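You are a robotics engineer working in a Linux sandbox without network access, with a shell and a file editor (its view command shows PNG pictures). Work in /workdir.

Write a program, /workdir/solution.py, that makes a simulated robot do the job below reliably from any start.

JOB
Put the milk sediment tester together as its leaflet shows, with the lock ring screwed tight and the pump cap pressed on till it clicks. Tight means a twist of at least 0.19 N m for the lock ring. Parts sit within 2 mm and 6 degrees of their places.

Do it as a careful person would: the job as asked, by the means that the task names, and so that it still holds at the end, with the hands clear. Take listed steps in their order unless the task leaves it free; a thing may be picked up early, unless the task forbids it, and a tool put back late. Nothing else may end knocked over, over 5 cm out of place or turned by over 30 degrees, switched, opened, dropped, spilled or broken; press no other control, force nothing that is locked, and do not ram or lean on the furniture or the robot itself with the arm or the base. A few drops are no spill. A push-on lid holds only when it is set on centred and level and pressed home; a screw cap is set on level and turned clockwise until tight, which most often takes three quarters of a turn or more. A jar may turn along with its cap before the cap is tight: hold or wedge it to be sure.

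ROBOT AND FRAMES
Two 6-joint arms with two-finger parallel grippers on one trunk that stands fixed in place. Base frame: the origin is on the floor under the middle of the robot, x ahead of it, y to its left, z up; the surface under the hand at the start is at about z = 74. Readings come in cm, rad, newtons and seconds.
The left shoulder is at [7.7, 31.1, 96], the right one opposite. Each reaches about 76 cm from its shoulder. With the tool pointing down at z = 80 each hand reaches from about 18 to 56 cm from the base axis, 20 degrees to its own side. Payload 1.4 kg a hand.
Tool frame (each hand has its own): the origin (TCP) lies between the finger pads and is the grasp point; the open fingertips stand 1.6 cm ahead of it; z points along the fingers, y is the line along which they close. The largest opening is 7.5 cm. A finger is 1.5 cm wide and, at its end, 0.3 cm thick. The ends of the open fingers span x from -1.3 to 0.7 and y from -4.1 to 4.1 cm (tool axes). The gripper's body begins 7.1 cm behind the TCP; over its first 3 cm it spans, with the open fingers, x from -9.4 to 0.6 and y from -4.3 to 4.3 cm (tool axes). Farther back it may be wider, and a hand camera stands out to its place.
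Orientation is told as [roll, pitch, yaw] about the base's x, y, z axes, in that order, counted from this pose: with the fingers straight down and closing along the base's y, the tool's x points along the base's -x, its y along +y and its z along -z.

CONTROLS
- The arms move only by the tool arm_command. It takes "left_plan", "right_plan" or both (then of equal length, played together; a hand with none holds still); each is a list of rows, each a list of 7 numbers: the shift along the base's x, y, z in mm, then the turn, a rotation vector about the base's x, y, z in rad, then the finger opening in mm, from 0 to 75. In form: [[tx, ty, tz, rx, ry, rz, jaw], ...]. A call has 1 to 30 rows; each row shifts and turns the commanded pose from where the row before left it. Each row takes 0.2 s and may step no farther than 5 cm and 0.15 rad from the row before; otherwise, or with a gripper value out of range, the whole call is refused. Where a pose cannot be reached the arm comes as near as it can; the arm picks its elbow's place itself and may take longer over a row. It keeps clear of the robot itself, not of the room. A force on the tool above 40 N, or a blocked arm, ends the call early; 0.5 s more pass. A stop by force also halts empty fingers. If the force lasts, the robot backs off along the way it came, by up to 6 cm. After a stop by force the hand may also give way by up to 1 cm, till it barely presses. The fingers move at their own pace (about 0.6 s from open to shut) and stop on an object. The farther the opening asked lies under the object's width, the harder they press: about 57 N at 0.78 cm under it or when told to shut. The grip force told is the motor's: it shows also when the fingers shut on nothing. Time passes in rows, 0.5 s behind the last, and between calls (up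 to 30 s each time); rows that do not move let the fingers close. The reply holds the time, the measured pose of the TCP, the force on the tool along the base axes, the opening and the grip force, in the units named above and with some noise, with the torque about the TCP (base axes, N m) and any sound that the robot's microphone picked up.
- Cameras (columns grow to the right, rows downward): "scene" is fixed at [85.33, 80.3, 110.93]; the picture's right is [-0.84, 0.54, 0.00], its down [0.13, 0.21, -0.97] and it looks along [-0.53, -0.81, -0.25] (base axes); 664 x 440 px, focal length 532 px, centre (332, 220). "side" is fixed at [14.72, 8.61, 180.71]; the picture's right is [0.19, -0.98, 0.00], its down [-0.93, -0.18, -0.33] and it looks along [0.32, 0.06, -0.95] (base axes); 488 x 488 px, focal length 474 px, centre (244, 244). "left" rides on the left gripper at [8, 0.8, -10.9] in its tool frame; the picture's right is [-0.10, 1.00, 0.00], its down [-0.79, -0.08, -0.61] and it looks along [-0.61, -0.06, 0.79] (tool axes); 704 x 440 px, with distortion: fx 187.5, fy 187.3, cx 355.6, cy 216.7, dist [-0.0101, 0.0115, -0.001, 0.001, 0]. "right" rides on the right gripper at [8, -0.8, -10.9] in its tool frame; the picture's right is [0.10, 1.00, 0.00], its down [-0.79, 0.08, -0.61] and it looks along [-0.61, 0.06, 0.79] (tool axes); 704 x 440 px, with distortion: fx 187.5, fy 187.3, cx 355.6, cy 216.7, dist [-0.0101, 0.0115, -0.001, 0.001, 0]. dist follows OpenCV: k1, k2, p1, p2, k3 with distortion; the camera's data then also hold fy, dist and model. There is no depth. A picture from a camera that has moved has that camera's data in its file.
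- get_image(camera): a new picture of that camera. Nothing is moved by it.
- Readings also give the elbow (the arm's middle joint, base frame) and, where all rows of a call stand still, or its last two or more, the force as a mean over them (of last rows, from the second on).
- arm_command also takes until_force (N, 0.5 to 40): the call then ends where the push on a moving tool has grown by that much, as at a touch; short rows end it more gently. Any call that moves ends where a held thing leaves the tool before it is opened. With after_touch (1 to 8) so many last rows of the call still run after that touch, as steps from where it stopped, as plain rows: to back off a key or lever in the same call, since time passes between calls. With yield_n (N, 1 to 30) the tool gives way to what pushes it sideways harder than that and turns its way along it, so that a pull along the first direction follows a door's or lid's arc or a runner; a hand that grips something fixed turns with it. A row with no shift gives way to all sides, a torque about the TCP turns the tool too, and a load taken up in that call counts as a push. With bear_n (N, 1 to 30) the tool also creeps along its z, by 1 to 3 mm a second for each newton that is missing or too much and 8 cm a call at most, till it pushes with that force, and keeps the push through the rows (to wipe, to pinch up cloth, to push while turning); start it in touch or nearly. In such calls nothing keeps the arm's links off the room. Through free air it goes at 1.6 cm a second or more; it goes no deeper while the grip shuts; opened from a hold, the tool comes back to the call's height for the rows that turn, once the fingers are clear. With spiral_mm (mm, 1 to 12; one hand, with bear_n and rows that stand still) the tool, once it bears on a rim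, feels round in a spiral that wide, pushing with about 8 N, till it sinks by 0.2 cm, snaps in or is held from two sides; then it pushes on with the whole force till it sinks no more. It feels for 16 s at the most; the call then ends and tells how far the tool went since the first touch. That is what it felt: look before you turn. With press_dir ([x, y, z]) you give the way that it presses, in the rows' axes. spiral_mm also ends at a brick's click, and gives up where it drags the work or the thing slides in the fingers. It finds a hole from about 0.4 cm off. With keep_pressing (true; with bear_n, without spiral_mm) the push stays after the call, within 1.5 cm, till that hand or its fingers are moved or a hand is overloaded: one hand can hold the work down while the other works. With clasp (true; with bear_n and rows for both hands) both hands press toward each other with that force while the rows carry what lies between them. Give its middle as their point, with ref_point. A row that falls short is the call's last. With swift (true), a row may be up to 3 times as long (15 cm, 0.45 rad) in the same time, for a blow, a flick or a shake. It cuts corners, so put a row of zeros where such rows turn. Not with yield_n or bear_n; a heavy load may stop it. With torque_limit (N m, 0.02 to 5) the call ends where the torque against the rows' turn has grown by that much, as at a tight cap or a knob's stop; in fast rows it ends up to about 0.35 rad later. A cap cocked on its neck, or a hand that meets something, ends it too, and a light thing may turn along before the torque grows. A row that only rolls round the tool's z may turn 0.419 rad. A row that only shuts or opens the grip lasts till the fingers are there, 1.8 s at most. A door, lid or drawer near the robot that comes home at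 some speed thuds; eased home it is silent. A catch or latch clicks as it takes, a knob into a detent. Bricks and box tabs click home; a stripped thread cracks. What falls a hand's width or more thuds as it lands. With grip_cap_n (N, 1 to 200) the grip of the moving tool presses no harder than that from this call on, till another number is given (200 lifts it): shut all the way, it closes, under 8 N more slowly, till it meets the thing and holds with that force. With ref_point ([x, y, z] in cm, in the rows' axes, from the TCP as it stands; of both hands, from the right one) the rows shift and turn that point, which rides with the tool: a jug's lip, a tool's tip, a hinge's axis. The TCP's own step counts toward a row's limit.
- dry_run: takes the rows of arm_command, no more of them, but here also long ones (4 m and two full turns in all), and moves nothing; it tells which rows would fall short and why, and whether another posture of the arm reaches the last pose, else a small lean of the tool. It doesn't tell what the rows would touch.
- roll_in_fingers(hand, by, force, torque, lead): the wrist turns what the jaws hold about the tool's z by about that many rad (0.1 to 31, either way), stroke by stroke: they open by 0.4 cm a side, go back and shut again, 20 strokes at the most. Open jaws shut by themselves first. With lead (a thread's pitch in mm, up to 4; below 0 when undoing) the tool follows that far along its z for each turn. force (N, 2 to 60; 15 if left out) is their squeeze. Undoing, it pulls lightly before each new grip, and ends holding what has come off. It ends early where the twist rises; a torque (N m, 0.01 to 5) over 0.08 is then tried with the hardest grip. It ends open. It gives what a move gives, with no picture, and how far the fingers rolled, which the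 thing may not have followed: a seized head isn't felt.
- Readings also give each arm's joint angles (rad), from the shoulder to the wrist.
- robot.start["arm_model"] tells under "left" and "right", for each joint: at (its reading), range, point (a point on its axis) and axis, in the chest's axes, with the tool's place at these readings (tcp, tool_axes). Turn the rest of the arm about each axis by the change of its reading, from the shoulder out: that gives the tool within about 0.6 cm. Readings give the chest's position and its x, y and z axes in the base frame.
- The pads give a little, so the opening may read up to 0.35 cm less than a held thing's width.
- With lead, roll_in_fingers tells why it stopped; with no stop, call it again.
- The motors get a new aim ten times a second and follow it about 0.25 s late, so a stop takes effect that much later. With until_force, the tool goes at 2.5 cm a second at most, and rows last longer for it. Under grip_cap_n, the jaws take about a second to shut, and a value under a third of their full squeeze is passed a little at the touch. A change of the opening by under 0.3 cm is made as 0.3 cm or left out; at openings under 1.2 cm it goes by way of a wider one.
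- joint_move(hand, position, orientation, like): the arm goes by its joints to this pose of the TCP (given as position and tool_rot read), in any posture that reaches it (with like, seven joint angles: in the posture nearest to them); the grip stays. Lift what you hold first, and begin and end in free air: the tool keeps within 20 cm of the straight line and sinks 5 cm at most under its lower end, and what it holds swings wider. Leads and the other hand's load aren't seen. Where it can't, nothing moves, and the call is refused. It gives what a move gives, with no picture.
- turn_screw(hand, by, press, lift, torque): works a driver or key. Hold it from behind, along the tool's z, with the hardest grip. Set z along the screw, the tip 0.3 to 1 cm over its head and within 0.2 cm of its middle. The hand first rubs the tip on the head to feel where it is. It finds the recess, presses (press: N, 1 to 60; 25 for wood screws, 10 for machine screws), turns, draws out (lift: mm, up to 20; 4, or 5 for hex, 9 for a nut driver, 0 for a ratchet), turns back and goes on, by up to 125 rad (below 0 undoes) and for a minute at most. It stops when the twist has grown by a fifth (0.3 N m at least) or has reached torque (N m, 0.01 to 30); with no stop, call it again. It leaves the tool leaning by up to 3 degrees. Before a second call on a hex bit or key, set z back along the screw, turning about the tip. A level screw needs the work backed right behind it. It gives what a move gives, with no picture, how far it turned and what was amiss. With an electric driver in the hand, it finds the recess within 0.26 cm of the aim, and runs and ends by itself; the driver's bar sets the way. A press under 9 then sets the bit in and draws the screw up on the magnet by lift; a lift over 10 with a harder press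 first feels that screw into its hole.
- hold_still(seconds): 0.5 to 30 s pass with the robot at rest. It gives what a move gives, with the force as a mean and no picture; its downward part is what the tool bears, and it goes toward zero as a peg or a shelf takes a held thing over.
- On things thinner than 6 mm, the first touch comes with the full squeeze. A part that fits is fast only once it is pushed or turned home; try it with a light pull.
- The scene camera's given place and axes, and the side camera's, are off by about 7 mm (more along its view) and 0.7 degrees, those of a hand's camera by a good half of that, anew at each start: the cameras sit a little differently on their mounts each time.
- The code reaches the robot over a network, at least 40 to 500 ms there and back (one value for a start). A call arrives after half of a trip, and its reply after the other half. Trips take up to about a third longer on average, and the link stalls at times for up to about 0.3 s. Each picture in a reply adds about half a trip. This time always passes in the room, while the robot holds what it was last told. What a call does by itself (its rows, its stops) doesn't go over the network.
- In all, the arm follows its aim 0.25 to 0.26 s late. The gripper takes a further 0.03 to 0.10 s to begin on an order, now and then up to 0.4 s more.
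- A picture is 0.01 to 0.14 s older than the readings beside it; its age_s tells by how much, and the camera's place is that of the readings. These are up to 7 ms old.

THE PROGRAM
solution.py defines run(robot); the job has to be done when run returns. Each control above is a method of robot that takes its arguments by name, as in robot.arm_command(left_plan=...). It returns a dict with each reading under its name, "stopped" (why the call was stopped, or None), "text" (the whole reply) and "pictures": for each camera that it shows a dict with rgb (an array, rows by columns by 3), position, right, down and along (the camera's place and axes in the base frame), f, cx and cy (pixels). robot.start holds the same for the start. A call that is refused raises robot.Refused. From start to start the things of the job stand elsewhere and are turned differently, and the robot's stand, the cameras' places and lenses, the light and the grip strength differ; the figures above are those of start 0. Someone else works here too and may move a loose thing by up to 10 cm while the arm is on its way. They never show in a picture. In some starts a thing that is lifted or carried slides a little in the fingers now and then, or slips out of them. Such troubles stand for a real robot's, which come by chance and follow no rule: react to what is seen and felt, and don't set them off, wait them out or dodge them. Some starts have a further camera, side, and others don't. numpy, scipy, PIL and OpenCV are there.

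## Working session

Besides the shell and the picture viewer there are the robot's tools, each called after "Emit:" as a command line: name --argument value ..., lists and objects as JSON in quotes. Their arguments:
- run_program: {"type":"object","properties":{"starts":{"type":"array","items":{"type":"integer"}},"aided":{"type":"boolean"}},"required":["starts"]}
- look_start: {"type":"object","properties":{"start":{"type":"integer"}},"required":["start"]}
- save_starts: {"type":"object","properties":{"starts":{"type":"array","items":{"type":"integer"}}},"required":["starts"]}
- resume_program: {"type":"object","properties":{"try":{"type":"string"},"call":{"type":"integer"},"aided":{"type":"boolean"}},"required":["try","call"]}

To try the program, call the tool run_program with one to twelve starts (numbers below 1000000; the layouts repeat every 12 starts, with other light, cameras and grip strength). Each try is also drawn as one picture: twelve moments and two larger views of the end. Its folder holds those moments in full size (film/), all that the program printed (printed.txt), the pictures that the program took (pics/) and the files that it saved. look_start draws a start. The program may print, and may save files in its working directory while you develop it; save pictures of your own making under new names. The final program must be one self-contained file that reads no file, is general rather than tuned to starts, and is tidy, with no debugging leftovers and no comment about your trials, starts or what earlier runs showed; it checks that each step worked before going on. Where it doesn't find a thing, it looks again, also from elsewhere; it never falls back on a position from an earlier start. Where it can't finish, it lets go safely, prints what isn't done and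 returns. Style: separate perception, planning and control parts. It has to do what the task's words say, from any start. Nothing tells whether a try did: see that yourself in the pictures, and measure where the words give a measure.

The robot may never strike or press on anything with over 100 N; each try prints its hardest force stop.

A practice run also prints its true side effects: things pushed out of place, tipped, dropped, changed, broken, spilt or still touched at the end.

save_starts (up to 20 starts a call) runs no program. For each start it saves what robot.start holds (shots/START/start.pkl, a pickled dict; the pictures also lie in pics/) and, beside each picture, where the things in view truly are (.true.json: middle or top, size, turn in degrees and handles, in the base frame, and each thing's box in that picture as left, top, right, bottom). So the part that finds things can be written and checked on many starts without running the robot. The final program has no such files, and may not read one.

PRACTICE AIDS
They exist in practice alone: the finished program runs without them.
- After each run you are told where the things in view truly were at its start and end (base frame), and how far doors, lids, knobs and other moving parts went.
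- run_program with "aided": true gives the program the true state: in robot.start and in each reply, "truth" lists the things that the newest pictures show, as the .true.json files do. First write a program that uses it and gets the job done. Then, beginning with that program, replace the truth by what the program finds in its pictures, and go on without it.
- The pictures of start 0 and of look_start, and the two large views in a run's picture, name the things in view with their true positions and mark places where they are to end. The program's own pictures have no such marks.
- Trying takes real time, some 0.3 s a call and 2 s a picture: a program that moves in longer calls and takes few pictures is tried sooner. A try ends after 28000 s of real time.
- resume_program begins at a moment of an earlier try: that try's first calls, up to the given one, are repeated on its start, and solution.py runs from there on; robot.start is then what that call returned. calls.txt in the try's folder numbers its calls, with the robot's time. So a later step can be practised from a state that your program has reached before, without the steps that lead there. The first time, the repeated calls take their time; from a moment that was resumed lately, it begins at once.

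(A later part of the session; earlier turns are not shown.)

```bash
cd /workdir; cat src/a_head.py src/b_models.py src/c_percept.py
```

```text
"""Assembles the milk sediment tester with a two-armed robot.

Lengths are in cm and angles in rad, in a frame in which the bench top is level at z = BENCH.

  Models      shapes of the parts, the tester's foot and the gripper
  Perception  self-calibration of the arms, finding the parts, measuring their poses
  Planning    kinematics, clearances, choice of grasps and paths
  Control     guarded moves, picking, fitting, screwing, pressing, and the job's sequence
"""
import dataclasses
import functools
import itertools

import cv2
import numpy as np
from scipy.sparse.csgraph import dijkstra
from scipy.spatial import ConvexHull
from scipy.spatial.distance import cdist

BENCH = 74.0
HANDS = ("left", "right")
UP = np.array([0.0, 0.0, 1.0])
TOOL_DOWN = np.diag([-1.0, 1.0, -1.0])
deg = np.radians
norm = np.linalg.norm


def first(pair):
    return pair[0]


def unit(v):
    return v / np.maximum(norm(v, axis=-1, keepdims=True), 1e-12)


def rot(vector):
    return cv2.Rodrigues(np.asarray(vector, float))[0]


def rot_vector(R):
    v = np.array([R[2, 1] - R[1, 2], R[0, 2] - R[2, 0], R[1, 0] - R[0, 1]]) / 2
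    s, c = norm(v), (np.trace(R) - 1) / 2
    if c < -0.99:
        return cv2.Rodrigues(R)[0].ravel()
    return v * (np.arctan2(s, c) / s if s > 1e-9 else 1.0)


def rot_between(a, b):
    """The least rotation that takes the unit vector a to b."""
    v = np.cross(a, b)
    if norm(v) < 1e-9:
        return np.eye(3) if a @ b > 0 else rot(np.pi * unit(np.cross(a, [0.3, 1.0, 0.1])))
    return rot(unit(v) * np.arctan2(norm(v), a @ b))


def angle_between(a, b):
    return np.arctan2(norm(np.cross(a, b)), a @ b)


def orthonormal(M):
    u, _, vt = np.linalg.svd(M)
    return u @ vt


def axis_rot(k, angle):
    """The rotation about axis k (0, 1, 2 for x, y, z), for one angle or an array of them."""
    c, s, i, j = np.cos(angle), np.sin(angle), (k + 1) % 3, (k + 2) % 3
    R = np.zeros(np.shape(angle) + (3, 3))
    R[..., k, k], R[..., i, i], R[..., j, j], R[..., j, i], R[..., i, j] = 1, c, c, s, -s
    return R


def tool_axes(heading, tilt, lean=0.0):
    """Tool axes with the fingers tilted from straight down toward heading, and leaning sideways."""
    return axis_rot(2, heading) @ axis_rot(1, -tilt) @ axis_rot(0, lean) @ TOOL_DOWN


def heading_of(v):
    return np.arctan2(v[..., 1], v[..., 0])


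def level(heading):
    """The horizontal unit vector with this heading."""
    return axis_rot(2, heading)[..., 0]


def wrapped(angle):
    return (angle + np.pi) % (2 * np.pi) - np.pi


def combinations(*values):
    """Every combination of the given values, as one flat array for each of them."""
    return [a.ravel() for a in np.meshgrid(*values, indexing="ij")]


def lattice(reach, step, axes=np.eye(3)):
    ticks = np.arange(-round(reach / step), round(reach / step) + 1) * step
    return np.array(combinations(*[ticks] * len(axes))).T @ np.asarray(axes)


def times(R, v):
    return (R @ np.asarray(v, float)[..., None])[..., 0]


class Pose:
    """A rigid transform, or an array of them."""

    def __init__(self, p=(0, 0, 0), R=np.eye(3)):
        self.p, self.R = np.array(p, float), np.array(R, float)

    def __matmul__(self, other):
        return Pose(self.p + times(self.R, other.p), self.R @ other.R)

    def __getitem__(self, index):
        return Pose(self.p[index], self.R[index])

    @property
    def inverse(self):
        return Pose(-self.p @ self.R, self.R.T)

    @property
    def axis(self):
        return self.R[..., 2]

    def apply(self, X):
        if self.R.ndim == 2:
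            return np.asarray(X) @ self.R.T + self.p
        return X @ self.R.swapaxes(1, 2) + self.p[:, None]

    def local(self, X):
        return (np.asarray(X) - self.p) @ self.R

    def shifted(self, shift):
        return Pose(self.p + shift, self.R)

    def turned(self, R, about):
        return Pose(about + times(R, self.p - about), R @ self.R)

    def stepped(self, step):
        return Pose(self.p + step[:3], rot(step[3:]) @ self.R)

    def minus(self, other):
        """The step (shift, rotation vector) that leads from other to this pose."""
        return np.r_[self.p - other.p, rot_vector(self.R @ other.R.T)]


class Failure(Exception):
    """A step that did not work out."""


# ======================================================================================
# Models
# ======================================================================================

STEP, DARK_LINE = 0, 1  # kinds of edges in a picture


def edge_rows(points, tangents, kind=STEP, weight=1.0, label=0):
    """Edge samples as rows of point, tangent, kind, weight and label."""
    n = len(points)
    return np.c_[points, np.broadcast_to(tangents, (n, 3)), np.tile([kind, weight, label], (n, 1))]


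def line_edge(a, b, spacing, **how):
    a, b = np.asarray(a, float), np.asarray(b, float)
    n = max(2, int(norm(b - a) / spacing))
    return edge_rows(a + (b - a) * ((np.arange(n) + 0.5) / n)[:, None], unit(b - a), **how)


def circle_edge(centre, u, v, radius, spacing, **how):
    n = int(np.clip(2 * np.pi * radius / spacing, 10, 120))
    t = (np.arange(n) * 2 * np.pi / n)[:, None]
    return edge_rows(centre + radius * (np.cos(t) * u + np.sin(t) * v), np.cos(t) * v - np.sin(t) * u, **how)


def grazing_normals(eye, point, direction, radius):
    """Normals of a cylinder along its two outlines, as seen from the eye."""
    d = eye - point
    d = d - (d @ direction) * direction
    c = radius / max(norm(d), 1e-9)
    if c >= 1:
        return []
    u = unit(d)
    return [c * u + s * np.sqrt(1 - c * c) * np.cross(direction, u) for s in (1, -1)]


def outside(excess):
    """Signed distance from a box, given how far a point lies beyond each pair of its faces."""
    return norm(excess.clip(min=0), axis=-1) + excess.max(-1).clip(max=0)


class Convex:
    """A convex solid that may hide things from a camera."""

    def __init__(self, corners):
        self.planes = np.unique(ConvexHull(corners).equations.round(6), axis=0)

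    def hides(self, X, eye, margin=0.0):
        start = X @ self.planes[:, :3].T + self.planes[:, 3] - margin
        rate = (eye - X) @ self.planes[:, :3].T
        t = -start / np.where(np.abs(rate) < 1e-9, 1e-9, rate)
        enter = np.where(rate < 0, t, 0).max(1).clip(min=0)
        leave = np.where(rate >= 0, t, 1).min(1).clip(max=1)
        return enter < leave


def box_corners(low, high):
    return np.array(list(itertools.product(*zip(low, high))), float)


class Turned:
    """A body of revolution about its z axis, with its foot at z = 0.

    outline: its opaque cross-section as (r, z) corners; circles: (r, z, weight) of its rims;
    walls: (r, z0, z1, weight) of its outer walls; marks: (r, z) of printed rings; ball: (r, z).
    """
    CELL = 0.025

    def __init__(self, outline, circles, walls, marks=(), ball=None):
        self.outline, self.circles, self.walls = np.array(outline, float), circles, walls
        self.marks, self.ball = marks, ball
        self.radius = self.outline[:, 0].max()
        self.height = max(self.outline[:, 1].max(), max(w[2] for w in walls), sum(ball or (0,)))
        self.drums = [w[:3] for w in walls]
        grid = np.zeros((int(self.height / self.CELL) + 6, int(self.radius / self.CELL) + 6), np.uint8)
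        cv2.fillPoly(grid, [np.round(self.outline / self.CELL + [0, 2]).astype(np.int32)], 1)
        if ball:
            cv2.circle(grid, (0, round(ball[1] / self.CELL) + 2), round(ball[0] / self.CELL), 1, -1)
        self.solid = cv2.erode(grid, np.ones((3, 3), np.uint8)).astype(bool)

    def hides(self, X, eye):
        centre, reach = UP * self.height / 2, np.hypot(self.radius, self.height / 2)
        ray = unit(eye - X)
        middle = ((centre - X) * ray).sum(1)
        half = np.sqrt((reach ** 2 - ((centre - X) ** 2).sum(1) + middle ** 2).clip(min=0))
        near, far = (middle - half).clip(min=0.06), np.minimum(middle + half, norm(eye - X, axis=1))
        hidden, test = np.zeros(len(X), bool), np.flatnonzero(far > near)
        if len(test):
            t = near[test, None] + (far - near)[test, None] * np.linspace(0, 1, 48) ** 1.5
            P = X[test, None] + t[..., None] * ray[test, None]
            i = np.round(P[..., 2] / self.CELL + 2).astype(int).clip(0, self.solid.shape[0] - 1)
            j = np.round(np.hypot(P[..., 0], P[..., 1]) / self.CELL).astype(int).clip(0, self.solid.shape[1] - 1)
            hidden[test] = self.solid[i, j].any(1)
        return hidden

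    def gap(self, X):
        """Distance of points from the body, taken as solid within its walls."""
        r, z = np.hypot(X[..., 0], X[..., 1]), X[..., 2]
        gaps = [outside(np.stack([r - radius, np.maximum(z0 - z, z - z1)], -1)) for radius, z0, z1 in self.drums]
        if self.ball:
            gaps.append(np.hypot(r, z - self.ball[1]) - self.ball[0])
        return np.min(gaps, 0)

    def edges(self, eye, spacing):
        ex, ey = np.eye(3)[:2]
        rows = [circle_edge(UP * z, ex, ey, r, spacing, weight=w, label=k) for k, (r, z, w) in enumerate(self.circles)]
        rows += [circle_edge(UP * z, ex, ey, r, spacing, kind=DARK_LINE, label=20 + k) for k, (r, z) in enumerate(self.marks)]
        for k, (r, z0, z1, w) in enumerate(self.walls):
            rows += [line_edge(r * n + UP * z0, r * n + UP * z1, spacing, weight=w, label=40 + k)
                     for n in grazing_normals(eye, np.zeros(3), UP, r)]
        if self.ball:
            r, centre = self.ball[0], UP * self.ball[1]
            c, R = min(r / norm(eye - centre), 0.99), rot_between(UP, unit(eye - centre))
            rows.append(circle_edge(centre + c * r * R[:, 2], R[:, 0], R[:, 1], r * np.sqrt(1 - c * c), spacing, label=60))
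        rows = np.vstack(rows)
        return rows[~self.hides(rows[:, :3], eye)]


class Block:
    """A box with rounded edges, standing on z = 0, centred on the z axis."""

    def __init__(self, size, rounding, creases, foot=1.0):
        self.half, self.rounding, self.creases, self.foot = np.array(size) / 2, rounding, creases, foot
        self.centre = UP * size[2] / 2
        inner = self.half - 0.3 * rounding - 0.03
        self.solid = Convex(box_corners(self.centre - inner, self.centre + inner))

    def hides(self, X, eye):
        return self.solid.hides(X, eye)

    def gap(self, X):
        return outside(np.abs(X - self.centre) - self.half)

    def edges(self, eye, spacing):
        rows, core, axes = [], self.half - self.rounding, np.eye(3)
        for k, si, sj in itertools.product(range(3), (1, -1), (1, -1)):
            a, b, along = si * axes[(k + 1) % 3], sj * axes[(k + 2) % 3], axes[k]
            middle = self.centre + (a + b) * core
            normals = [n for n in grazing_normals(eye, middle, along, self.rounding) if n @ a >= 0 and n @ b >= 0]
            weight = self.foot if (a + b)[2] < 0 else 1.0
            label = k + 3 * int((a + b)[2] < 0)
            if not normals and self.creases and min((eye - middle) @ a, (eye - middle) @ b) > 0:
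                normals, weight, label = [unit(a + b)], self.creases, label + 6
            for n in normals:
                point, length = middle + self.rounding * n, core[k] - 0.2
                if length > 0.3:
                    rows.append(line_edge(point - length * along, point + length * along, spacing, weight=weight, label=label))
        return np.vstack(rows) if rows else np.zeros((0, 9))


class Group:
    """Several shapes, each at its own offset."""

    def __init__(self, *members):
        self.members = [(shape, np.array(offset, float)) for shape, offset in members]

    def hides(self, X, eye, but=None):
        hidden = np.zeros(len(X), bool)
        for k, (shape, offset) in enumerate(self.members):
            if k != but:
                hidden |= shape.hides(X - offset, eye - offset)
        return hidden

    def gap(self, X):
        return np.min([shape.gap(X - offset) for shape, offset in self.members], 0)

    def edges(self, eye, spacing):
        parts = []
        for k, (shape, offset) in enumerate(self.members):
            rows = shape.edges(eye - offset, spacing)
            rows[:, :3] += offset
            rows[:, 8] += 100 * k
            parts.append(rows[~self.hides(rows[:, :3], eye, but=k)])
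        return np.vstack(parts)


def tube(inner, outer, height):
    return [(inner, 0), (outer, 0), (outer, height), (inner, height)]


def plain_disc(radius, height, foot=0.6):
    return Turned(tube(0, radius, height), [(radius, height, 1), (radius, 0, foot)], [(radius, 0, height, 1)])


# The tester's foot, with x toward the leaflet, and the tray that stands beside it.
NECK_TOP = 7.0
NECK = Turned(tube(1.6, 2.33, 2.4), [(2.34, 2.4, 1), (1.58, 2.4, 1)], [(2.33, 0.2, 2.2, 0.7)])
FOOT = Group((Block((11.87, 13.8, 0.8), 0.1, 0.25, 0.4), (0, 0, 0)),
             (Block((8.2, 8.2, 3.58), 0.6, 0, 0.7), (0, 0, 0.8)),
             (NECK, (0, 0, 4.6)))
POST = Turned(tube(0, 1.1, 1.6), [(1.1, 0, 0.3)], [(1.1, 0, 1.6, 0.7)])
CUP = Turned(tube(1.5, 2.0, 1.6), [(2.0, 1.6, 0.5), (1.5, 1.6, 0.5)], [(2.0, 0, 1.6, 0.7)])
TRAY = Group((Block((21, 8.05, 0.65), 0.08, 0.5, 0.7), (0, 0, 0.03)),
             (POST, (-7, 0, 0.6)), (POST, (0, 0, 0.6)), (CUP, (7, 0, 0.6)))
TRAY_BESIDE_FOOT = Pose((-2, 14, 0))
LEAFLET_WIDTH = 44

INSERT = Turned([(0.5, 0), (1.55, 0), (1.55, 1.2), (2.25, 1.2), (2.25, 2.3), (1.8, 2.3), (1.8, 1.9), (0.5, 1.9)],
                [(2.24, 2.3, 1), (1.83, 2.27, 0.6), (2.25, 1.2, 1), (1.55, 0.03, 0.7), (0.5, 1.9, 0.5), (0.5, 0, 0.5)],
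                [(2.24, 1.2, 2.3, 1), (1.55, 0, 1.2, 1)])
SIEVE = plain_disc(1.73, 1.0)
SEAL = Turned(tube(1.8, 2.25, 1.4), [(2.24, 1.36, 1), (1.8, 1.38, 0.7), (2.24, 0.04, 1), (1.8, 0.04, 1)], [(2.25, 0, 1.4, 1)])
PAD = plain_disc(1.7, 0.4)
BARREL = Turned([(1.3, 0), (1.65, 0), (1.65, 0.4), (2.25, 0.4), (2.25, 0.8), (1.3, 0.8)],
                [(2.23, 0.8, 1), (1.31, 0.82, 0.8), (2.24, 0.4, 0.7), (1.65, 0, 0.4), (1.85, 10, 0.7)],
                [(2.25, 0.4, 0.8, 1), (1.87, 1.0, 10, 0.6)],
                marks=[(1.88, 4 + 1.5 * k) for k in range(4)])
LOCK = Turned([(2.4, 0), (2.88, 0), (2.88, 4.5), (1.96, 4.5), (1.96, 4.0), (2.4, 4.0)],
              [(2.85, 4.5, 1), (1.95, 4.5, 1), (2.88, 0.03, 1), (2.42, 0, 0.5)], [(2.89, 0, 4.3, 1)], marks=[(2.87, 4.0)])
CAP = Turned([(1.95, 0), (2.4, 0), (2.4, 2.0), (0.8, 2.0), (0.8, 3.5), (0, 3.5), (0, 1.2), (1.95, 1.2)],
             [(2.4, 0, 1), (2.4, 2.0, 0.8), (1.97, 0, 0.3)], [(2.4, 0, 2.0, 1)], ball=(2.42, 5.63))


@dataclasses.dataclass
class Grip:
    """How a part is held."""
    width: float
    force: float  # N
    depth: float  # of the part's axis in the fingers
    low: float  # how far down on the part the fingertips reach
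    angle: float  # the best one between the fingers and the part's axis, in degrees
    low_inverted: float = None  # like low, for a part that may come to stand on its head


@dataclasses.dataclass
class Gate:
    """A narrow place on a part's way down: own (a height on the part) passes height on its mate, and depth more."""
< truncated lines 378-424 >
...zip(line, line[1:])])


class Arm:
    """Kinematics of one arm: a swivel, three parallel hinges, a sideways hinge and a roll."""
    STIFFNESS = np.array([80, 80, 80, 10, 10, 10.0])  # N m per rad

    def __init__(self, model, chest):
        used = [0, 1, 3, 4, 5, 6]
        at, point = np.array(model["at"])[used], np.array(model["point"])[used] + chest
        self.limits = np.array(model["range"])[used]
        self.base = point[0] * (1, 1, 0)
        tool = Pose(np.array(model["tcp"]) + chest, orthonormal(np.array(model["tool_axes"]).T))
        wrist = point[5] + ((point[4] - point[5]) @ tool.axis) * tool.axis
        self.wrist_in_tool = tool.local(wrist)
        chain = np.array([((p - self.base) @ level(heading_of(wrist - self.base)), p[2]) for p in (*point[1:4], wrist)])
        self.shoulder, links = chain[0], np.diff(chain, axis=0)
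        self.lengths = norm(links, axis=1)
        self.slants = wrapped(np.arctan2(*links.T) - np.cumsum(at[1:4]))

    def joint_points(self, q):
        """Shoulder, elbow, the wrist's hinge and the wrist's middle."""
        angles = np.cumsum(q[..., 1:4], -1) + self.slants
        links = self.lengths[:, None] * np.stack([np.sin(angles), np.cos(angles)], -1)
        chain = self.shoulder + np.concatenate([0 * links[..., :1, :], np.cumsum(links, -2)], -2)
        return self.base + chain[..., :1] * level(q[..., :1]) + chain[..., 1:] * UP

    def hinge_axes(self, q):
        return axis_rot(2, q[..., 0]) @ axis_rot(1, q[..., 1:4].sum(-1) - np.pi)

    def forward(self, q):
        R = self.hinge_axes(q) @ axis_rot(0, np.pi / 2 - q[..., 4]) @ axis_rot(2, -q[..., 5]) @ TOOL_DOWN
        return Pose(self.joint_points(q)[..., 3, :] - times(R, self.wrist_in_tool), R)

    def inverse(self, pose):
        """Joint angles for the pose, with the elbow up; out of reach they have the arm stretched."""
        wrist = pose.p + times(pose.R, self.wrist_in_tool) - self.base
        swivel = heading_of(wrist)
        M = axis_rot(2, -swivel) @ pose.R @ TOOL_DOWN
        pitch = np.arctan2(M[..., 0, 2], M[..., 2, 2]) + np.pi
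        upper, fore, last = self.lengths
        r = np.hypot(wrist[..., 0], wrist[..., 1]) - self.shoulder[0] - last * np.sin(pitch + self.slants[2])
        z = wrist[..., 2] - self.shoulder[1] - last * np.cos(pitch + self.slants[2])
        bend = np.arccos(((r * r + z * z - upper ** 2 - fore ** 2) / (2 * upper * fore)).clip(-1, 1))
        lift = np.arctan2(r, z) - np.arctan2(fore * np.sin(bend), upper + fore * np.cos(bend))
        second, third = lift - self.slants[0], lift + bend - self.slants[1]
        return np.stack([swivel, second, third - second, pitch - third,
                         np.pi / 2 + np.arcsin(M[..., 1, 2].clip(-1, 1)), -np.arctan2(M[..., 1, 0], M[..., 1, 1])], -1)

    def leeway(self, q):
        """How far the joints are from their nearest limit; the elbow must stay well bent."""
        to_limits = np.minimum(q - self.limits[:, 0], self.limits[:, 1] - q).min(-1)
        return np.minimum(to_limits, 0.5 * (q[..., 2] - deg(28)))

    def axes(self, q):
        """The joints' axes and a point on each."""
        hinge, points = self.hinge_axes(q), self.joint_points(q)
        axes = np.stack([UP + 0 * hinge[..., 0], *[hinge[..., 1]] * 3, -hinge[..., 0], self.forward(q).axis], -2)
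        return axes, np.concatenate([self.base + 0 * points[..., :1, :], points, points[..., 3:, :]], -2)

    def jacobian(self, q, point):
        axes, through = self.axes(q)
        return np.vstack([np.cross(axes, point - through).T, axes.T])

    def weight_torques(self, q):
        """Roughly what the arm's own weight asks of each joint, in N m."""
        (axes, at), tool = self.axes(q), self.forward(q)
        masses = [(1.0, at[..., 1:3, :].mean(-2), 1), (1.0, at[..., 2:4, :].mean(-2), 2), (0.4, at[..., 3, :], 2),
                  (0.4, at[..., 4, :], 4), (0.7, tool.p + times(tool.R, (-4, 0, -10)), 5)]
        return sum(0.098 * mass * (np.cross(UP, middle[..., None, :] - at) * axes).sum(-1) * (np.arange(6) <= last)
                   for mass, middle, last in masses)

    def link_spheres(self, q):
        """Spheres round the forearm and the wrist's motors: their middles and radii."""
        _, elbow, hinge, wrist = np.moveaxis(self.joint_points(q), -2, 0)
        outward = self.hinge_axes(q)[..., 0]
        middles = [elbow + t * (hinge - elbow) for t in (0, 0.25, 0.5, 0.75, 1)] + [wrist + 3 * outward, wrist + 6 * outward]
        return np.stack(middles, -2), np.array([6, 6, 6, 6, 5.5, 4.2, 4.2])


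# ======================================================================================
# Perception: pictures and the fitting of shapes to their edges
# ======================================================================================

class Estimate:
    """A pose to be refined, with what was believed of it before."""
    size = 6

    def __init__(self, pose):
        self.pose, self.prior, self.information = pose, None, None

    def believe(self, shift, turn, pose=None):
        """Take pose (else the present one) as a prior, with these deviations per world axis."""
        self.prior = pose or self.pose
        self.information = np.diag(np.r_[np.broadcast_to(shift, 3), np.broadcast_to(turn, 3)] ** -2.0)
        return self

    def error(self):
        return self.pose.minus(self.prior)

    def step(self, delta):
        self.pose = self.pose.stepped(delta)


class Body(Estimate):
    def __init__(self, shape, pose):
        super().__init__(pose)
        self.shape = shape

    def hides(self, X, eye):
        return self.shape.hides(self.pose.local(X), self.pose.local(eye))

    def gap(self, X):
        return self.shape.gap(self.pose.local(X))


class View(Estimate):
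    """A picture with the pose of its camera (x right, y down, z along)."""
    blockers = ()

    def __init__(self, picture):
        axes = orthonormal(np.array([picture["right"], picture["down"], picture["along"]], float).T)
        super().__init__(Pose(picture["position"], axes))
        self.rgb = np.ascontiguousarray(picture["rgb"], np.uint8)
        self.focal = np.array([picture["f"], picture.get("fy", picture["f"])], float)
        self.centre = np.array([picture["cx"], picture["cy"]], float)
        self.dist = np.array(picture.get("dist", np.zeros(5)), float)

    def image(self):
        return self.rgb.astype(np.float32)

    def field(self):
        return edge_field(self.image, 0.9)

    def bench_colour(self):
        X = lattice(1, 0.05, [(14, 0, 0), (0, 36, 0)]) + (47, -4, BENCH)
        colours = self.sample(self.project(X[self.sees(X)]), method=cv2.INTER_LINEAR) if self.sees(X).any() else self.image[0]
        green = colours[:, 1] > 1.05 * np.maximum(colours[:, 0], colours[:, 2])
        return np.median(colours[green] if green.sum() > 20 else colours, 0) + 1

    def project(self, X):
        P = self.pose.local(X)
        z = np.maximum(P[..., 2], 0.05)
        x, y = P[..., 0] / z, P[..., 1] / z
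        k1, k2, p1, p2, k3 = self.dist
        r2 = np.minimum(x * x + y * y, 5.0)
        k = 1 + r2 * (k1 + r2 * (k2 + r2 * k3))
        u = x * k + 2 * p1 * x * y + p2 * (r2 + 2 * x * x)
        v = y * k + 2 * p2 * x * y + p1 * (r2 + 2 * y * y)
        return np.stack([u, v], -1) * self.focal + self.centre

    def normalised(self, pixels):
        K = np.array([[self.focal[0], 0, self.centre[0]], [0, self.focal[1], self.centre[1]], [0, 0, 1]])
        points = np.asarray(pixels, float).reshape(-1, 1, 2)
        return cv2.undistortPointsIter(points, K, self.dist, None, None, (3, 30, 1e-9)).reshape(-1, 2)

    def frames(self, X, border=4):
        uv, (rows, columns) = self.project(X), self.rgb.shape[:2]
        inside = (uv > border).all(-1) & (uv < [columns - 1 - border, rows - 1 - border]).all(-1)
        return inside & (self.pose.local(X)[..., 2] > 1.0)

    def sees(self, X, scene=()):
        """Which points lie in the picture and are hidden neither by a hand nor by the scene."""
        seen = self.frames(X)
        for thing in [*self.blockers, *scene]:
            if seen.any():
                seen[seen] = ~thing.hides(X[seen], self.pose.p)
        return seen

    def pixel_size(self, X):
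        return max(self.pose.local(X)[2], 0.4 * norm(X - self.pose.p)) / self.focal[0]

    def sample(self, uv, image=None, method=cv2.INTER_CUBIC):
        image = self.image if image is None else image
        flat = uv.reshape(-1, 2).clip(-99, 9999).astype(np.float32)
        grid = np.r_[flat, np.zeros((-len(flat) % 256, 2), np.float32)].reshape(-1, 256, 2)
        values = cv2.remap(image, grid, None, method, borderMode=cv2.BORDER_REPLICATE)
        return values.reshape(grid.shape[0] * 256, -1)[:len(flat)].reshape(*uv.shape[:-1], -1)


def edge_field(image, blur, faint=0.16):
    """Per pixel the direction of the edge as (cos 2a, sin 2a), fading to zero where there is none."""
    smooth = cv2.GaussianBlur(np.sqrt(image.clip(min=0) + 10), (0, 0), blur)
    gx, gy = cv2.Sobel(smooth, -1, 1, 0, scale=0.125), cv2.Sobel(smooth, -1, 0, 1, scale=0.125)
    xx, yy, xy = (gx * gx).sum(2), (gy * gy).sum(2), (gx * gy).sum(2)
    energy = xx + yy + 1e-9
    gain = 1 / (energy + faint * np.sqrt(energy) + faint ** 2 / 2)
    return np.dstack([(xx - yy) * gain, 2 * xy * gain])


class Outline:
    """The edges of a body that a view should show."""

    def __init__(self, view, body, scene=(), spacing=2.0):
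        eye = body.pose.local(view.pose.p)
        rows = body.shape.edges(eye, spacing * view.pixel_size(body.pose.p))
        if len(rows):
            rows = rows[view.sees(body.pose.apply(rows[:, :3]), [b for b in scene if b is not body])]
        self.view, self.body = view, body
        self.points, self.tangents, self.kind, self.weight, self.label = rows[:, :3], rows[:, 3:6], *rows[:, 6:].T

    def place(self):
        """The samples in the world, their pixels and their normals in the picture."""
        X = self.body.pose.apply(self.points)
        uv = self.view.project(X)
        t = unit(self.view.project(X + 0.01 * self.tangents @ self.body.pose.R.T) - uv)
        return X, uv, np.c_[t[:, 1], -t[:, 0]]

    def support(self, shifts=None):
        """Sum of the picture's agreement with the samples, for each shift of the body, and its most."""
        shifts = np.zeros((1, 3)) if shifts is None else shifts
        if not len(self.points):
            return np.zeros(len(shifts)), 0.0
        X, _, n = self.place()
        field = self.view.sample(self.view.project(X + shifts[:, None]), self.view.field, cv2.INTER_LINEAR)
        wanted = np.c_[n[:, 0] ** 2 - n[:, 1] ** 2, 2 * n[:, 0] * n[:, 1]] * self.weight[:, None]
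        return (field * wanted).sum((1, 2)), self.weight.sum()

    def search(self, reach):
        """Look across each sample, up to reach pixels, for the picture's edge."""
        _, uv, n = self.place()
        s = np.arange(-reach - 3.0, reach + 3.01, 0.5)
        along = np.c_[-n[:, 1], n[:, 0]]
        pixels = uv[:, None, None] + s[:, None, None] * n[:, None, None] + np.array([-1, 0, 1])[:, None] * along[:, None, None]
        profile = self.view.sample(pixels).mean(2)
        x = np.arange(-4, 5) * 0.5
        bell = np.exp(-x * x / (2 * 0.65 ** 2))
        slope = x * bell / (x * x * bell).sum()
        trough = (x * x - (x * x * bell).sum() / bell.sum()) * bell
        windows = np.lib.stride_tricks.sliding_window_view(profile, 9, axis=1)
        response = np.where(self.kind[:, None] == DARK_LINE,
                            (windows.mean(2) @ (4 * trough / np.abs(trough).sum())).clip(min=0),
                            norm(windows @ slope, axis=2))
        s, before, here, after = s[5:-5], response[:, :-2], response[:, 1:-1], response[:, 2:]
        peak = (here >= before) & (here > after)
        merit = peak * np.sqrt(here) * np.exp(-0.5 * (s / (0.6 * reach + 0.3)) ** 2)
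        i, k = np.arange(len(uv)), merit.argmax(1)
        bend = np.minimum(before[i, k] - 2 * here[i, k] + after[i, k], -1e-6)
        offset = s[k] + 0.25 * ((before[i, k] - after[i, k]) / bend).clip(-1, 1)
        strength = here[i, k] * peak[i, k]
        self.found = uv + offset[:, None] * n
        self.trust = self.weight * strength ** 2 / (strength ** 2 + 9.0 ** 2)
        self.scale = 0.3 * reach + 0.05

    def misses(self):
        _, uv, n = self.place()
        return ((self.found - uv) * n).sum(1)

    def linearise(self):
        X, uv, n = self.place()
        miss = ((self.found - uv) * n).sum(1)
        a = np.stack([((self.view.project(X + 0.01 * e) - uv) * n).sum(1) for e in np.eye(3)], 1) / 0.01
        w = np.sqrt(self.trust / (1 + (miss / self.scale) ** 2) ** 2) / 0.6
        J = np.c_[a, np.cross(X - self.body.pose.p, a), -a, -np.cross(X - self.view.pose.p, a)] * w[:, None]
        return [self.body, self.view], J.T @ J, -J.T @ (miss * w)


def solve_step(free, factors):
    """One Gauss-Newton step on the free estimates; gives the covariance of each."""
    ends = np.cumsum([e.size for e in free])
    span = {id(e): np.arange(end - e.size, end) for e, end in zip(free, ends)}
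    H, g = 1e-4 * np.eye(ends[-1]), np.zeros(ends[-1])
    for e in free:
        if e.information is not None:
            H[np.ix_(span[id(e)], span[id(e)])] += e.information
            g[span[id(e)]] += e.information @ e.error()
    for factor in factors:
        members, Hf, gf = factor.linearise()
        index = np.concatenate([span.get(id(e), np.full(e.size, -1)) for e in members])
        own = np.flatnonzero(index >= 0)
        H[np.ix_(index[own], index[own])] += Hf[np.ix_(own, own)]
        g[index[own]] += gf[own]
    covariance = np.linalg.inv(H)
    delta = -covariance @ g
    for e in free:
        e.step(delta[span[id(e)]])
        e.covariance = covariance[np.ix_(span[id(e)], span[id(e)])]


def fit(views, bodies, free, reaches=(3, 2, 1.5), scene=(), factors=()):
    """Move the free views and bodies until the bodies' edges lie on those in the pictures."""
    scene = [*bodies, *(b for b in scene if b not in bodies)]
    outlines = []
    for k, reach in enumerate(reaches):
        if k == 0 or reaches[k - 1] > 2:
            outlines = [Outline(v, b, scene) for v in views for b in bodies]
            outlines = [o for o in outlines if len(o.points) > 3]
        for outline in outlines:
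            outline.search(reach)
        for _ in range(3):
            solve_step(free, [*outlines, *factors])
    return outlines


def agreement(views, body, scene=(), shifts=None):
    """How well the pictures bear out a body's edges (about 0 to 0.8), and on how many samples."""
    results = [Outline(v, body, scene, 3.0).support(shifts) for v in views]
    count = sum(r[1] for r in results)
    score = sum(r[0] for r in results) / (count + 5.0)
    return (score[0] if shifts is None else score), count
```

```bash
cd /workdir; sed -n 222,282p src/b_models.py; cat src/d_calib.py
```

```text
    low: float  # how far down on the part the fingertips reach
    angle: float  # the best one between the fingers and the part's axis, in degrees
    low_inverted: float = None  # like low, for a part that may come to stand on its head


@dataclasses.dataclass
class Gate:
    """A narrow place on a part's way down: own (a height on the part) passes height on its mate, and depth more."""
    mate: object
    height: float
    depth: float
    play: float = 0.07
    own: float = 0.0


def beads(*knots):
    """Overlapping spheres (x, y, z, r) along a line through the given ones."""
    rows = [np.array(knots[0], float)[None]]
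    for a, b in zip(np.array(knots, float), np.array(knots[1:], float)):
        n = int(np.ceil(norm(b[:3] - a[:3]) / (0.35 + 0.6 * (a[3] + b[3]))))
        rows.append(np.linspace(a, b, n + 1)[1:])
    return np.vstack(rows)


class Gripper:
    """The hand at one opening, in its tool frame."""
    CORNER = np.array([0.6, 0.0, 1.6])  # of a fingertip, on the side of the camera
    OUTLINE = ([(0.6, 0.29, 1.5), (0.6, 0.51, 0.3), (0.6, 0.67, -0.7), (0.6, 1.0, -1.7), (0.6, 2.22, -4.6)],
               [(-0.6, 0.02, 1.5), (-1.23, 0.01, 0.8), (-1.98, 0.03, 0), (-4.68, 0.21, -3)],
               [(0.6, 0.06, 1.6), (0.6, 0.18, 1.6)])  # of a finger: its outer edge, its inner edge and its tip
    FINGER = np.vstack([beads((0.48, 0, 1.48, 0.12), (0.3, 0, -0.7, 0.3), (-0.6, 0, -5.6, 1.2), (-8.2, 0, -5.9, 1.2)),
                        beads((0, 0, 1.48, 0.12), (-0.6, 0, 1.48, 0.12), (-2.4, 0, -0.8, 0.3), (-5.6, 0, -4.2, 0.8)),
                        beads((-0.8, 0, 0, 0.25), (-3.0, 0, -4.0, 0.9))])
    BODY = np.vstack([*(beads((-0.9, y, -8.3, 1.5), (-7.9, y, -8.3, 1.5)) for y in (-3, 0, 3)),
                      beads((-4.4, 0, -12, 3), (-4.4, 0, -17, 3)),
                      beads((0, 0, -12, 0.7), (7, 0, -12, 0.7)), [(8.7, 0, -11.8, 1.7)]])

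    def __init__(self, opening):
        self.half = h = opening / 2
        tip = box_corners((-0.65, 0, 1.55), (0.6, 0.28, 1.6))
        neck = box_corners((-2.7, 0.05, -0.75), (0.6, 0.68, -0.7))
        root = [(-5.5, 0.2, -3.7), *box_corners((-9.2, 0.2, -7), (0.6, 2.5, -5.2))]
        self.pieces = [Convex((np.array(piece) + (0, h, 0)) * (1, side, 1)) for piece in ([*tip, *neck], [*neck, *root]) for side in (1, -1)]
        self.pieces += [Convex(box_corners((-9.4, -4.6, -9.5), (0.7, 4.6, -5.7))), Convex(box_corners((-7.3, -3, -22), (-1.5, 3, -9)))]
        finger = self.FINGER + np.outer(h + self.FINGER[:, 3], (0, 1, 0, 0))
        self.spheres = np.vstack([finger, finger * (1, -1, 1, 1), self.BODY])
        self.spheres[:, 3] += np.minimum(0.07 * norm(self.spheres[:, [0, 2]] - (0, 1.6), axis=1), 0.8)

    def hides(self, X, eye, margin=0.1):
        return np.any([piece.hides(X, eye, margin) for piece in self.pieces], 0)

    def edges(self, eye, spacing):
        """The fingers' outline as the hand's own camera sees it."""
        lines = [(np.array(line) + (0, self.half, 0)) * (1, side, 1) for line in self.OUTLINE for side in (1, -1)]
        return np.vstack([line_edge(a, b, spacing) for line in lines for a, b in zip(line, line[1:])])


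class Arm:
    """Kinematics of one arm: a swivel, three parallel hinges, a sideways hinge and a roll."""
    STIFFNESS = np.array([80, 80, 80, 10, 10, 10.0])  # N m per rad



# ======================================================================================
# Perception: landmarks, and the calibration of the arms by them
# ======================================================================================

class ArmErrors(Estimate):
    """How an arm truly stands, given its readings: offsets of the joints, the tool and the base, and sag."""
    size = 20
    USUAL = np.r_[np.zeros(6), 0.0007, 0.0002, 0.006, np.zeros(11)]
    SPREAD = np.r_[0.008, 0.006, 0.006, 0.05, 0.03, 0.05, 0.0005, 0.0006, 0.003, 0.004, 0.002, [0.08] * 3, [0.004] * 3, [0.25] * 3]
    PLAY = np.array([0.001, 0.0007, 0.0007, 0.001, 0.0012, 0.0012])  # what no calibration explains

    def __init__(self, arm, mount):
        self.arm, self.mount = arm, mount
        self.values = self.prior = self.USUAL
        self.information = np.diag(self.SPREAD ** -2.0)
        self.last_joints = self.last_play = np.zeros(6)
        home = Pose(arm.base + (25, 0, 96), TOOL_DOWN)  # here the readings are about right whatever the offsets
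        self.base_shift = np.c_[-arm.jacobian(arm.inverse(home), home.p)[:3], np.zeros((3, 11)), np.eye(3)]

    def error(self):
        return self.values - self.prior

    def step(self, delta):
        self.values = self.values + delta

    @property
    def tool_offset(self):
        return Pose(self.values[11:14], rot(self.values[14:17]))

    def bend(self, q, with_play=True):
        nearness = np.exp(-0.5 * (norm(q - self.last_joints, axis=-1, keepdims=True) / 0.3) ** 2) if with_play else 0
        return self.values[:6] + np.r_[0, self.values[6:11]] * self.arm.weight_torques(q) + nearness * self.last_play

    def tool(self, q, with_play=True):
        """The true pose of the tool at these joint readings."""
        return self.arm.forward(q + self.bend(q, with_play)).shifted(self.base_shift @ self.values) @ self.tool_offset

    def readings_for(self, pose):
        q = self.arm.inverse((pose @ self.tool_offset.inverse).shifted(-self.base_shift @ self.values))
        return q - self.bend(q - self.bend(q - self.values[:6]))

    def keep(self):
        """Make the present estimate the prior of the next."""
        self.prior, self.information = self.values, np.linalg.inv(self.covariance)

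    def note_play(self, view):
        """Remember by how much a picture found the hand off its calibrated pose."""
        tool = view.pose @ self.mount.inverse
        J = self.arm.jacobian(view.joints, tool.p) * np.repeat([1, 15], 3)[:, None]
        miss = tool.minus(self.tool(view.joints, False)) * np.repeat([1, 15], 3)
        self.last_joints, self.last_play = view.joints, np.linalg.solve(J.T @ J + 4 * np.eye(6), J.T @ miss)


class HandView(View):
    """A picture from a hand's camera, posed by the arm's readings. It ties the camera to the arm."""

    def __init__(self, picture, errors, joints, gripper, others):
        super().__init__(picture)
        self.errors, self.joints, self.gripper, self.others = errors, joints, gripper, others
        self.pose = errors.tool(joints) @ errors.mount
        self.firmness = 1.0  # less where a load may bend the arm

    def features(self):
        return features(self)

    @property
    def tool(self):
        return self.pose @ self.errors.mount.inverse

    @property
    def blockers(self):
        return [Body(self.gripper, self.tool), *self.others]

    def linearise(self):
        errors, q = self.errors, self.joints
        tool = errors.tool(q, False)
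        camera = tool @ errors.mount
        Jq = errors.arm.jacobian(q + errors.values[:6], camera.p - errors.base_shift @ errors.values)
        Jt = np.block([[tool.R, np.cross(tool.R.T, camera.p - tool.p).T], [np.zeros((3, 3)), tool.R]])
        J = np.c_[np.eye(6), -Jq, -(Jq * errors.arm.weight_torques(q))[:, 1:], -Jt, np.zeros((6, 3))]
        J[:3, 6:] -= errors.base_shift
        W = np.linalg.inv((Jq * errors.PLAY ** 2) @ Jq.T + np.diag(np.repeat([0.025, 0.0006], 3) ** 2))
        miss = self.pose.minus(camera)
        W = self.firmness * W / np.sqrt(1 + miss @ W @ miss / 40)
        return [self, errors], J.T @ W @ J, J.T @ W @ miss


def camera_mount(shots):
    """The camera's pose in the tool frame, from where it sees the fingers. shots: (picture, tool, opening)."""
    views, fingers = [View(picture) for picture, _, _ in shots], Body(None, Pose()).believe(0.4, 0.005)
    shifts = lattice(1.2, 0.15)
    merit = -0.02 * (shifts ** 2).sum(1)
    for view, (_, tool, opening) in zip(views, shots):
        view.pose, fingers.shape = tool.inverse @ view.pose, Gripper(opening)
        merit += agreement([view], fingers, shifts=shifts)[0] / len(shots)
    fingers.pose = Pose(shifts[merit.argmax()])
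    for reach in (3, 2, 1.5):
        outlines = []
        for view, (_, _, opening) in zip(views, shots):
            fingers.shape = Gripper(opening)
            outlines.append(Outline(view, fingers))
            outlines[-1].search(reach)
        for _ in range(3):
            solve_step([fingers], outlines)
    return fingers.pose.inverse @ views[0].pose


def features(view, scale=300.0):
    """Rays and descriptors of the picture's distinctive spots, leaving out those on the hands.

    The wide picture is first mapped stereographically, so that a spot looks alike all over it.
    """
    def rays_at(pixels):
        a = (pixels - (400, 310)) / (2 * scale)
        r2 = (a * a).sum(-1, keepdims=True)
        return np.concatenate([2 * a, 1 - r2], -1) / (1 + r2)

    X = view.pose.apply(60 * rays_at(np.stack(np.meshgrid(np.arange(800), np.arange(620)), -1).reshape(-1, 2)))
    grey = view.sample(view.project(X), cv2.cvtColor(view.rgb, cv2.COLOR_RGB2GRAY)).reshape(620, 800)
    keys, descriptors = cv2.SIFT_create(2500, contrastThreshold=0.012).detectAndCompute(grey, None)
    if not keys:
        return np.zeros((0, 3)), np.zeros((0, 128), np.float32)
    rays = rays_at(np.array([k.pt for k in keys]) - 0.25)
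    X = view.pose.apply(60 * rays)
    free = view.frames(X, 8) & ~np.any([b.shape.hides(b.pose.local(X), b.pose.local(view.pose.p), 0.6) for b in view.blockers], 0)
    return rays[free], np.sqrt(descriptors / descriptors.sum(1, keepdims=True))[free]


class Matches:
    """Spots of the room that two views share: the rays to each must lie in one plane with both cameras."""
    NOISE = 0.0025  # rad

    def __init__(self, first, second, tolerance):
        self.views, self.tolerance = [first, second], tolerance
        (a, one), (b, other) = first.features, second.features
        self.rays = a[:0], b[:0]
        if min(len(a), len(b)) < 20 or norm(first.pose.p - second.pose.p) < 2:
            return
        alike = one @ other.T
        best, (next_best, top) = alike.argmax(1), np.partition(alike, -2, axis=1)[:, -2:].T
        own = np.flatnonzero((1 - top < 0.62 * (1 - next_best)) & (alike.argmax(0)[best] == np.arange(len(best))))
        self.rays = a[own], b[best[own]]
        self.select(np.abs(self.misses()[0]) < tolerance)
        if len(self) >= 12 and tolerance > 0.03:
            _, good = cv2.findEssentialMat(*[r[:, :2] / r[:, 2:] for r in self.rays], np.eye(3), cv2.USAC_MAGSAC, 0.999, 0.006)
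            self.select(np.zeros(len(self), bool) if good is None else good.ravel() > 0)

    def __len__(self):
        return len(self.rays[0])

    def select(self, which):
        self.rays = self.rays[0][which], self.rays[1][which]

    def misses(self):
        """Angles by which the rays miss each other, and their derivatives by both cameras' poses."""
        a, b = (rays @ view.pose.R.T for rays, view in zip(self.rays, self.views))
        baseline = self.views[1].pose.p - self.views[0].pose.p
        t = unit(baseline)
        ta, tb, ab = np.cross(t, a), np.cross(t, b), np.cross(a, b)
        spread = np.sqrt((ta * ta + tb * tb).sum(1) + 0.01)
        by_shift = (ab - np.outer(ab @ t, t)) / norm(baseline)
        return ab @ t / spread, np.c_[-by_shift, np.cross(tb, a), by_shift, np.cross(b, ta)] / spread[:, None]

    def points(self):
        """Where the spots are, as far as their rays cross clearly."""
        a, b = (rays @ view.pose.R.T for rays, view in zip(self.rays, self.views))
        across = np.cross(a, b)
        depth = (np.cross(self.views[1].pose.p - self.views[0].pose.p, b) * across).sum(1) / ((across ** 2).sum(1) + 1e-9)
        return (self.views[0].pose.p + depth[:, None] * a)[(norm(across, axis=1) > 0.08) & (np.abs(self.misses()[0]) < 0.004)]

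    def linearise(self):
        miss, J = self.misses()
        scale = max(2.5 * np.median(np.abs(miss)), 0.002)
        w = 1 / (1 + (miss / scale) ** 2) ** 2 / (self.NOISE ** 2 + scale ** 2 / 8)
        return self.views, (J.T * w) @ J, (J.T * w) @ miss
```

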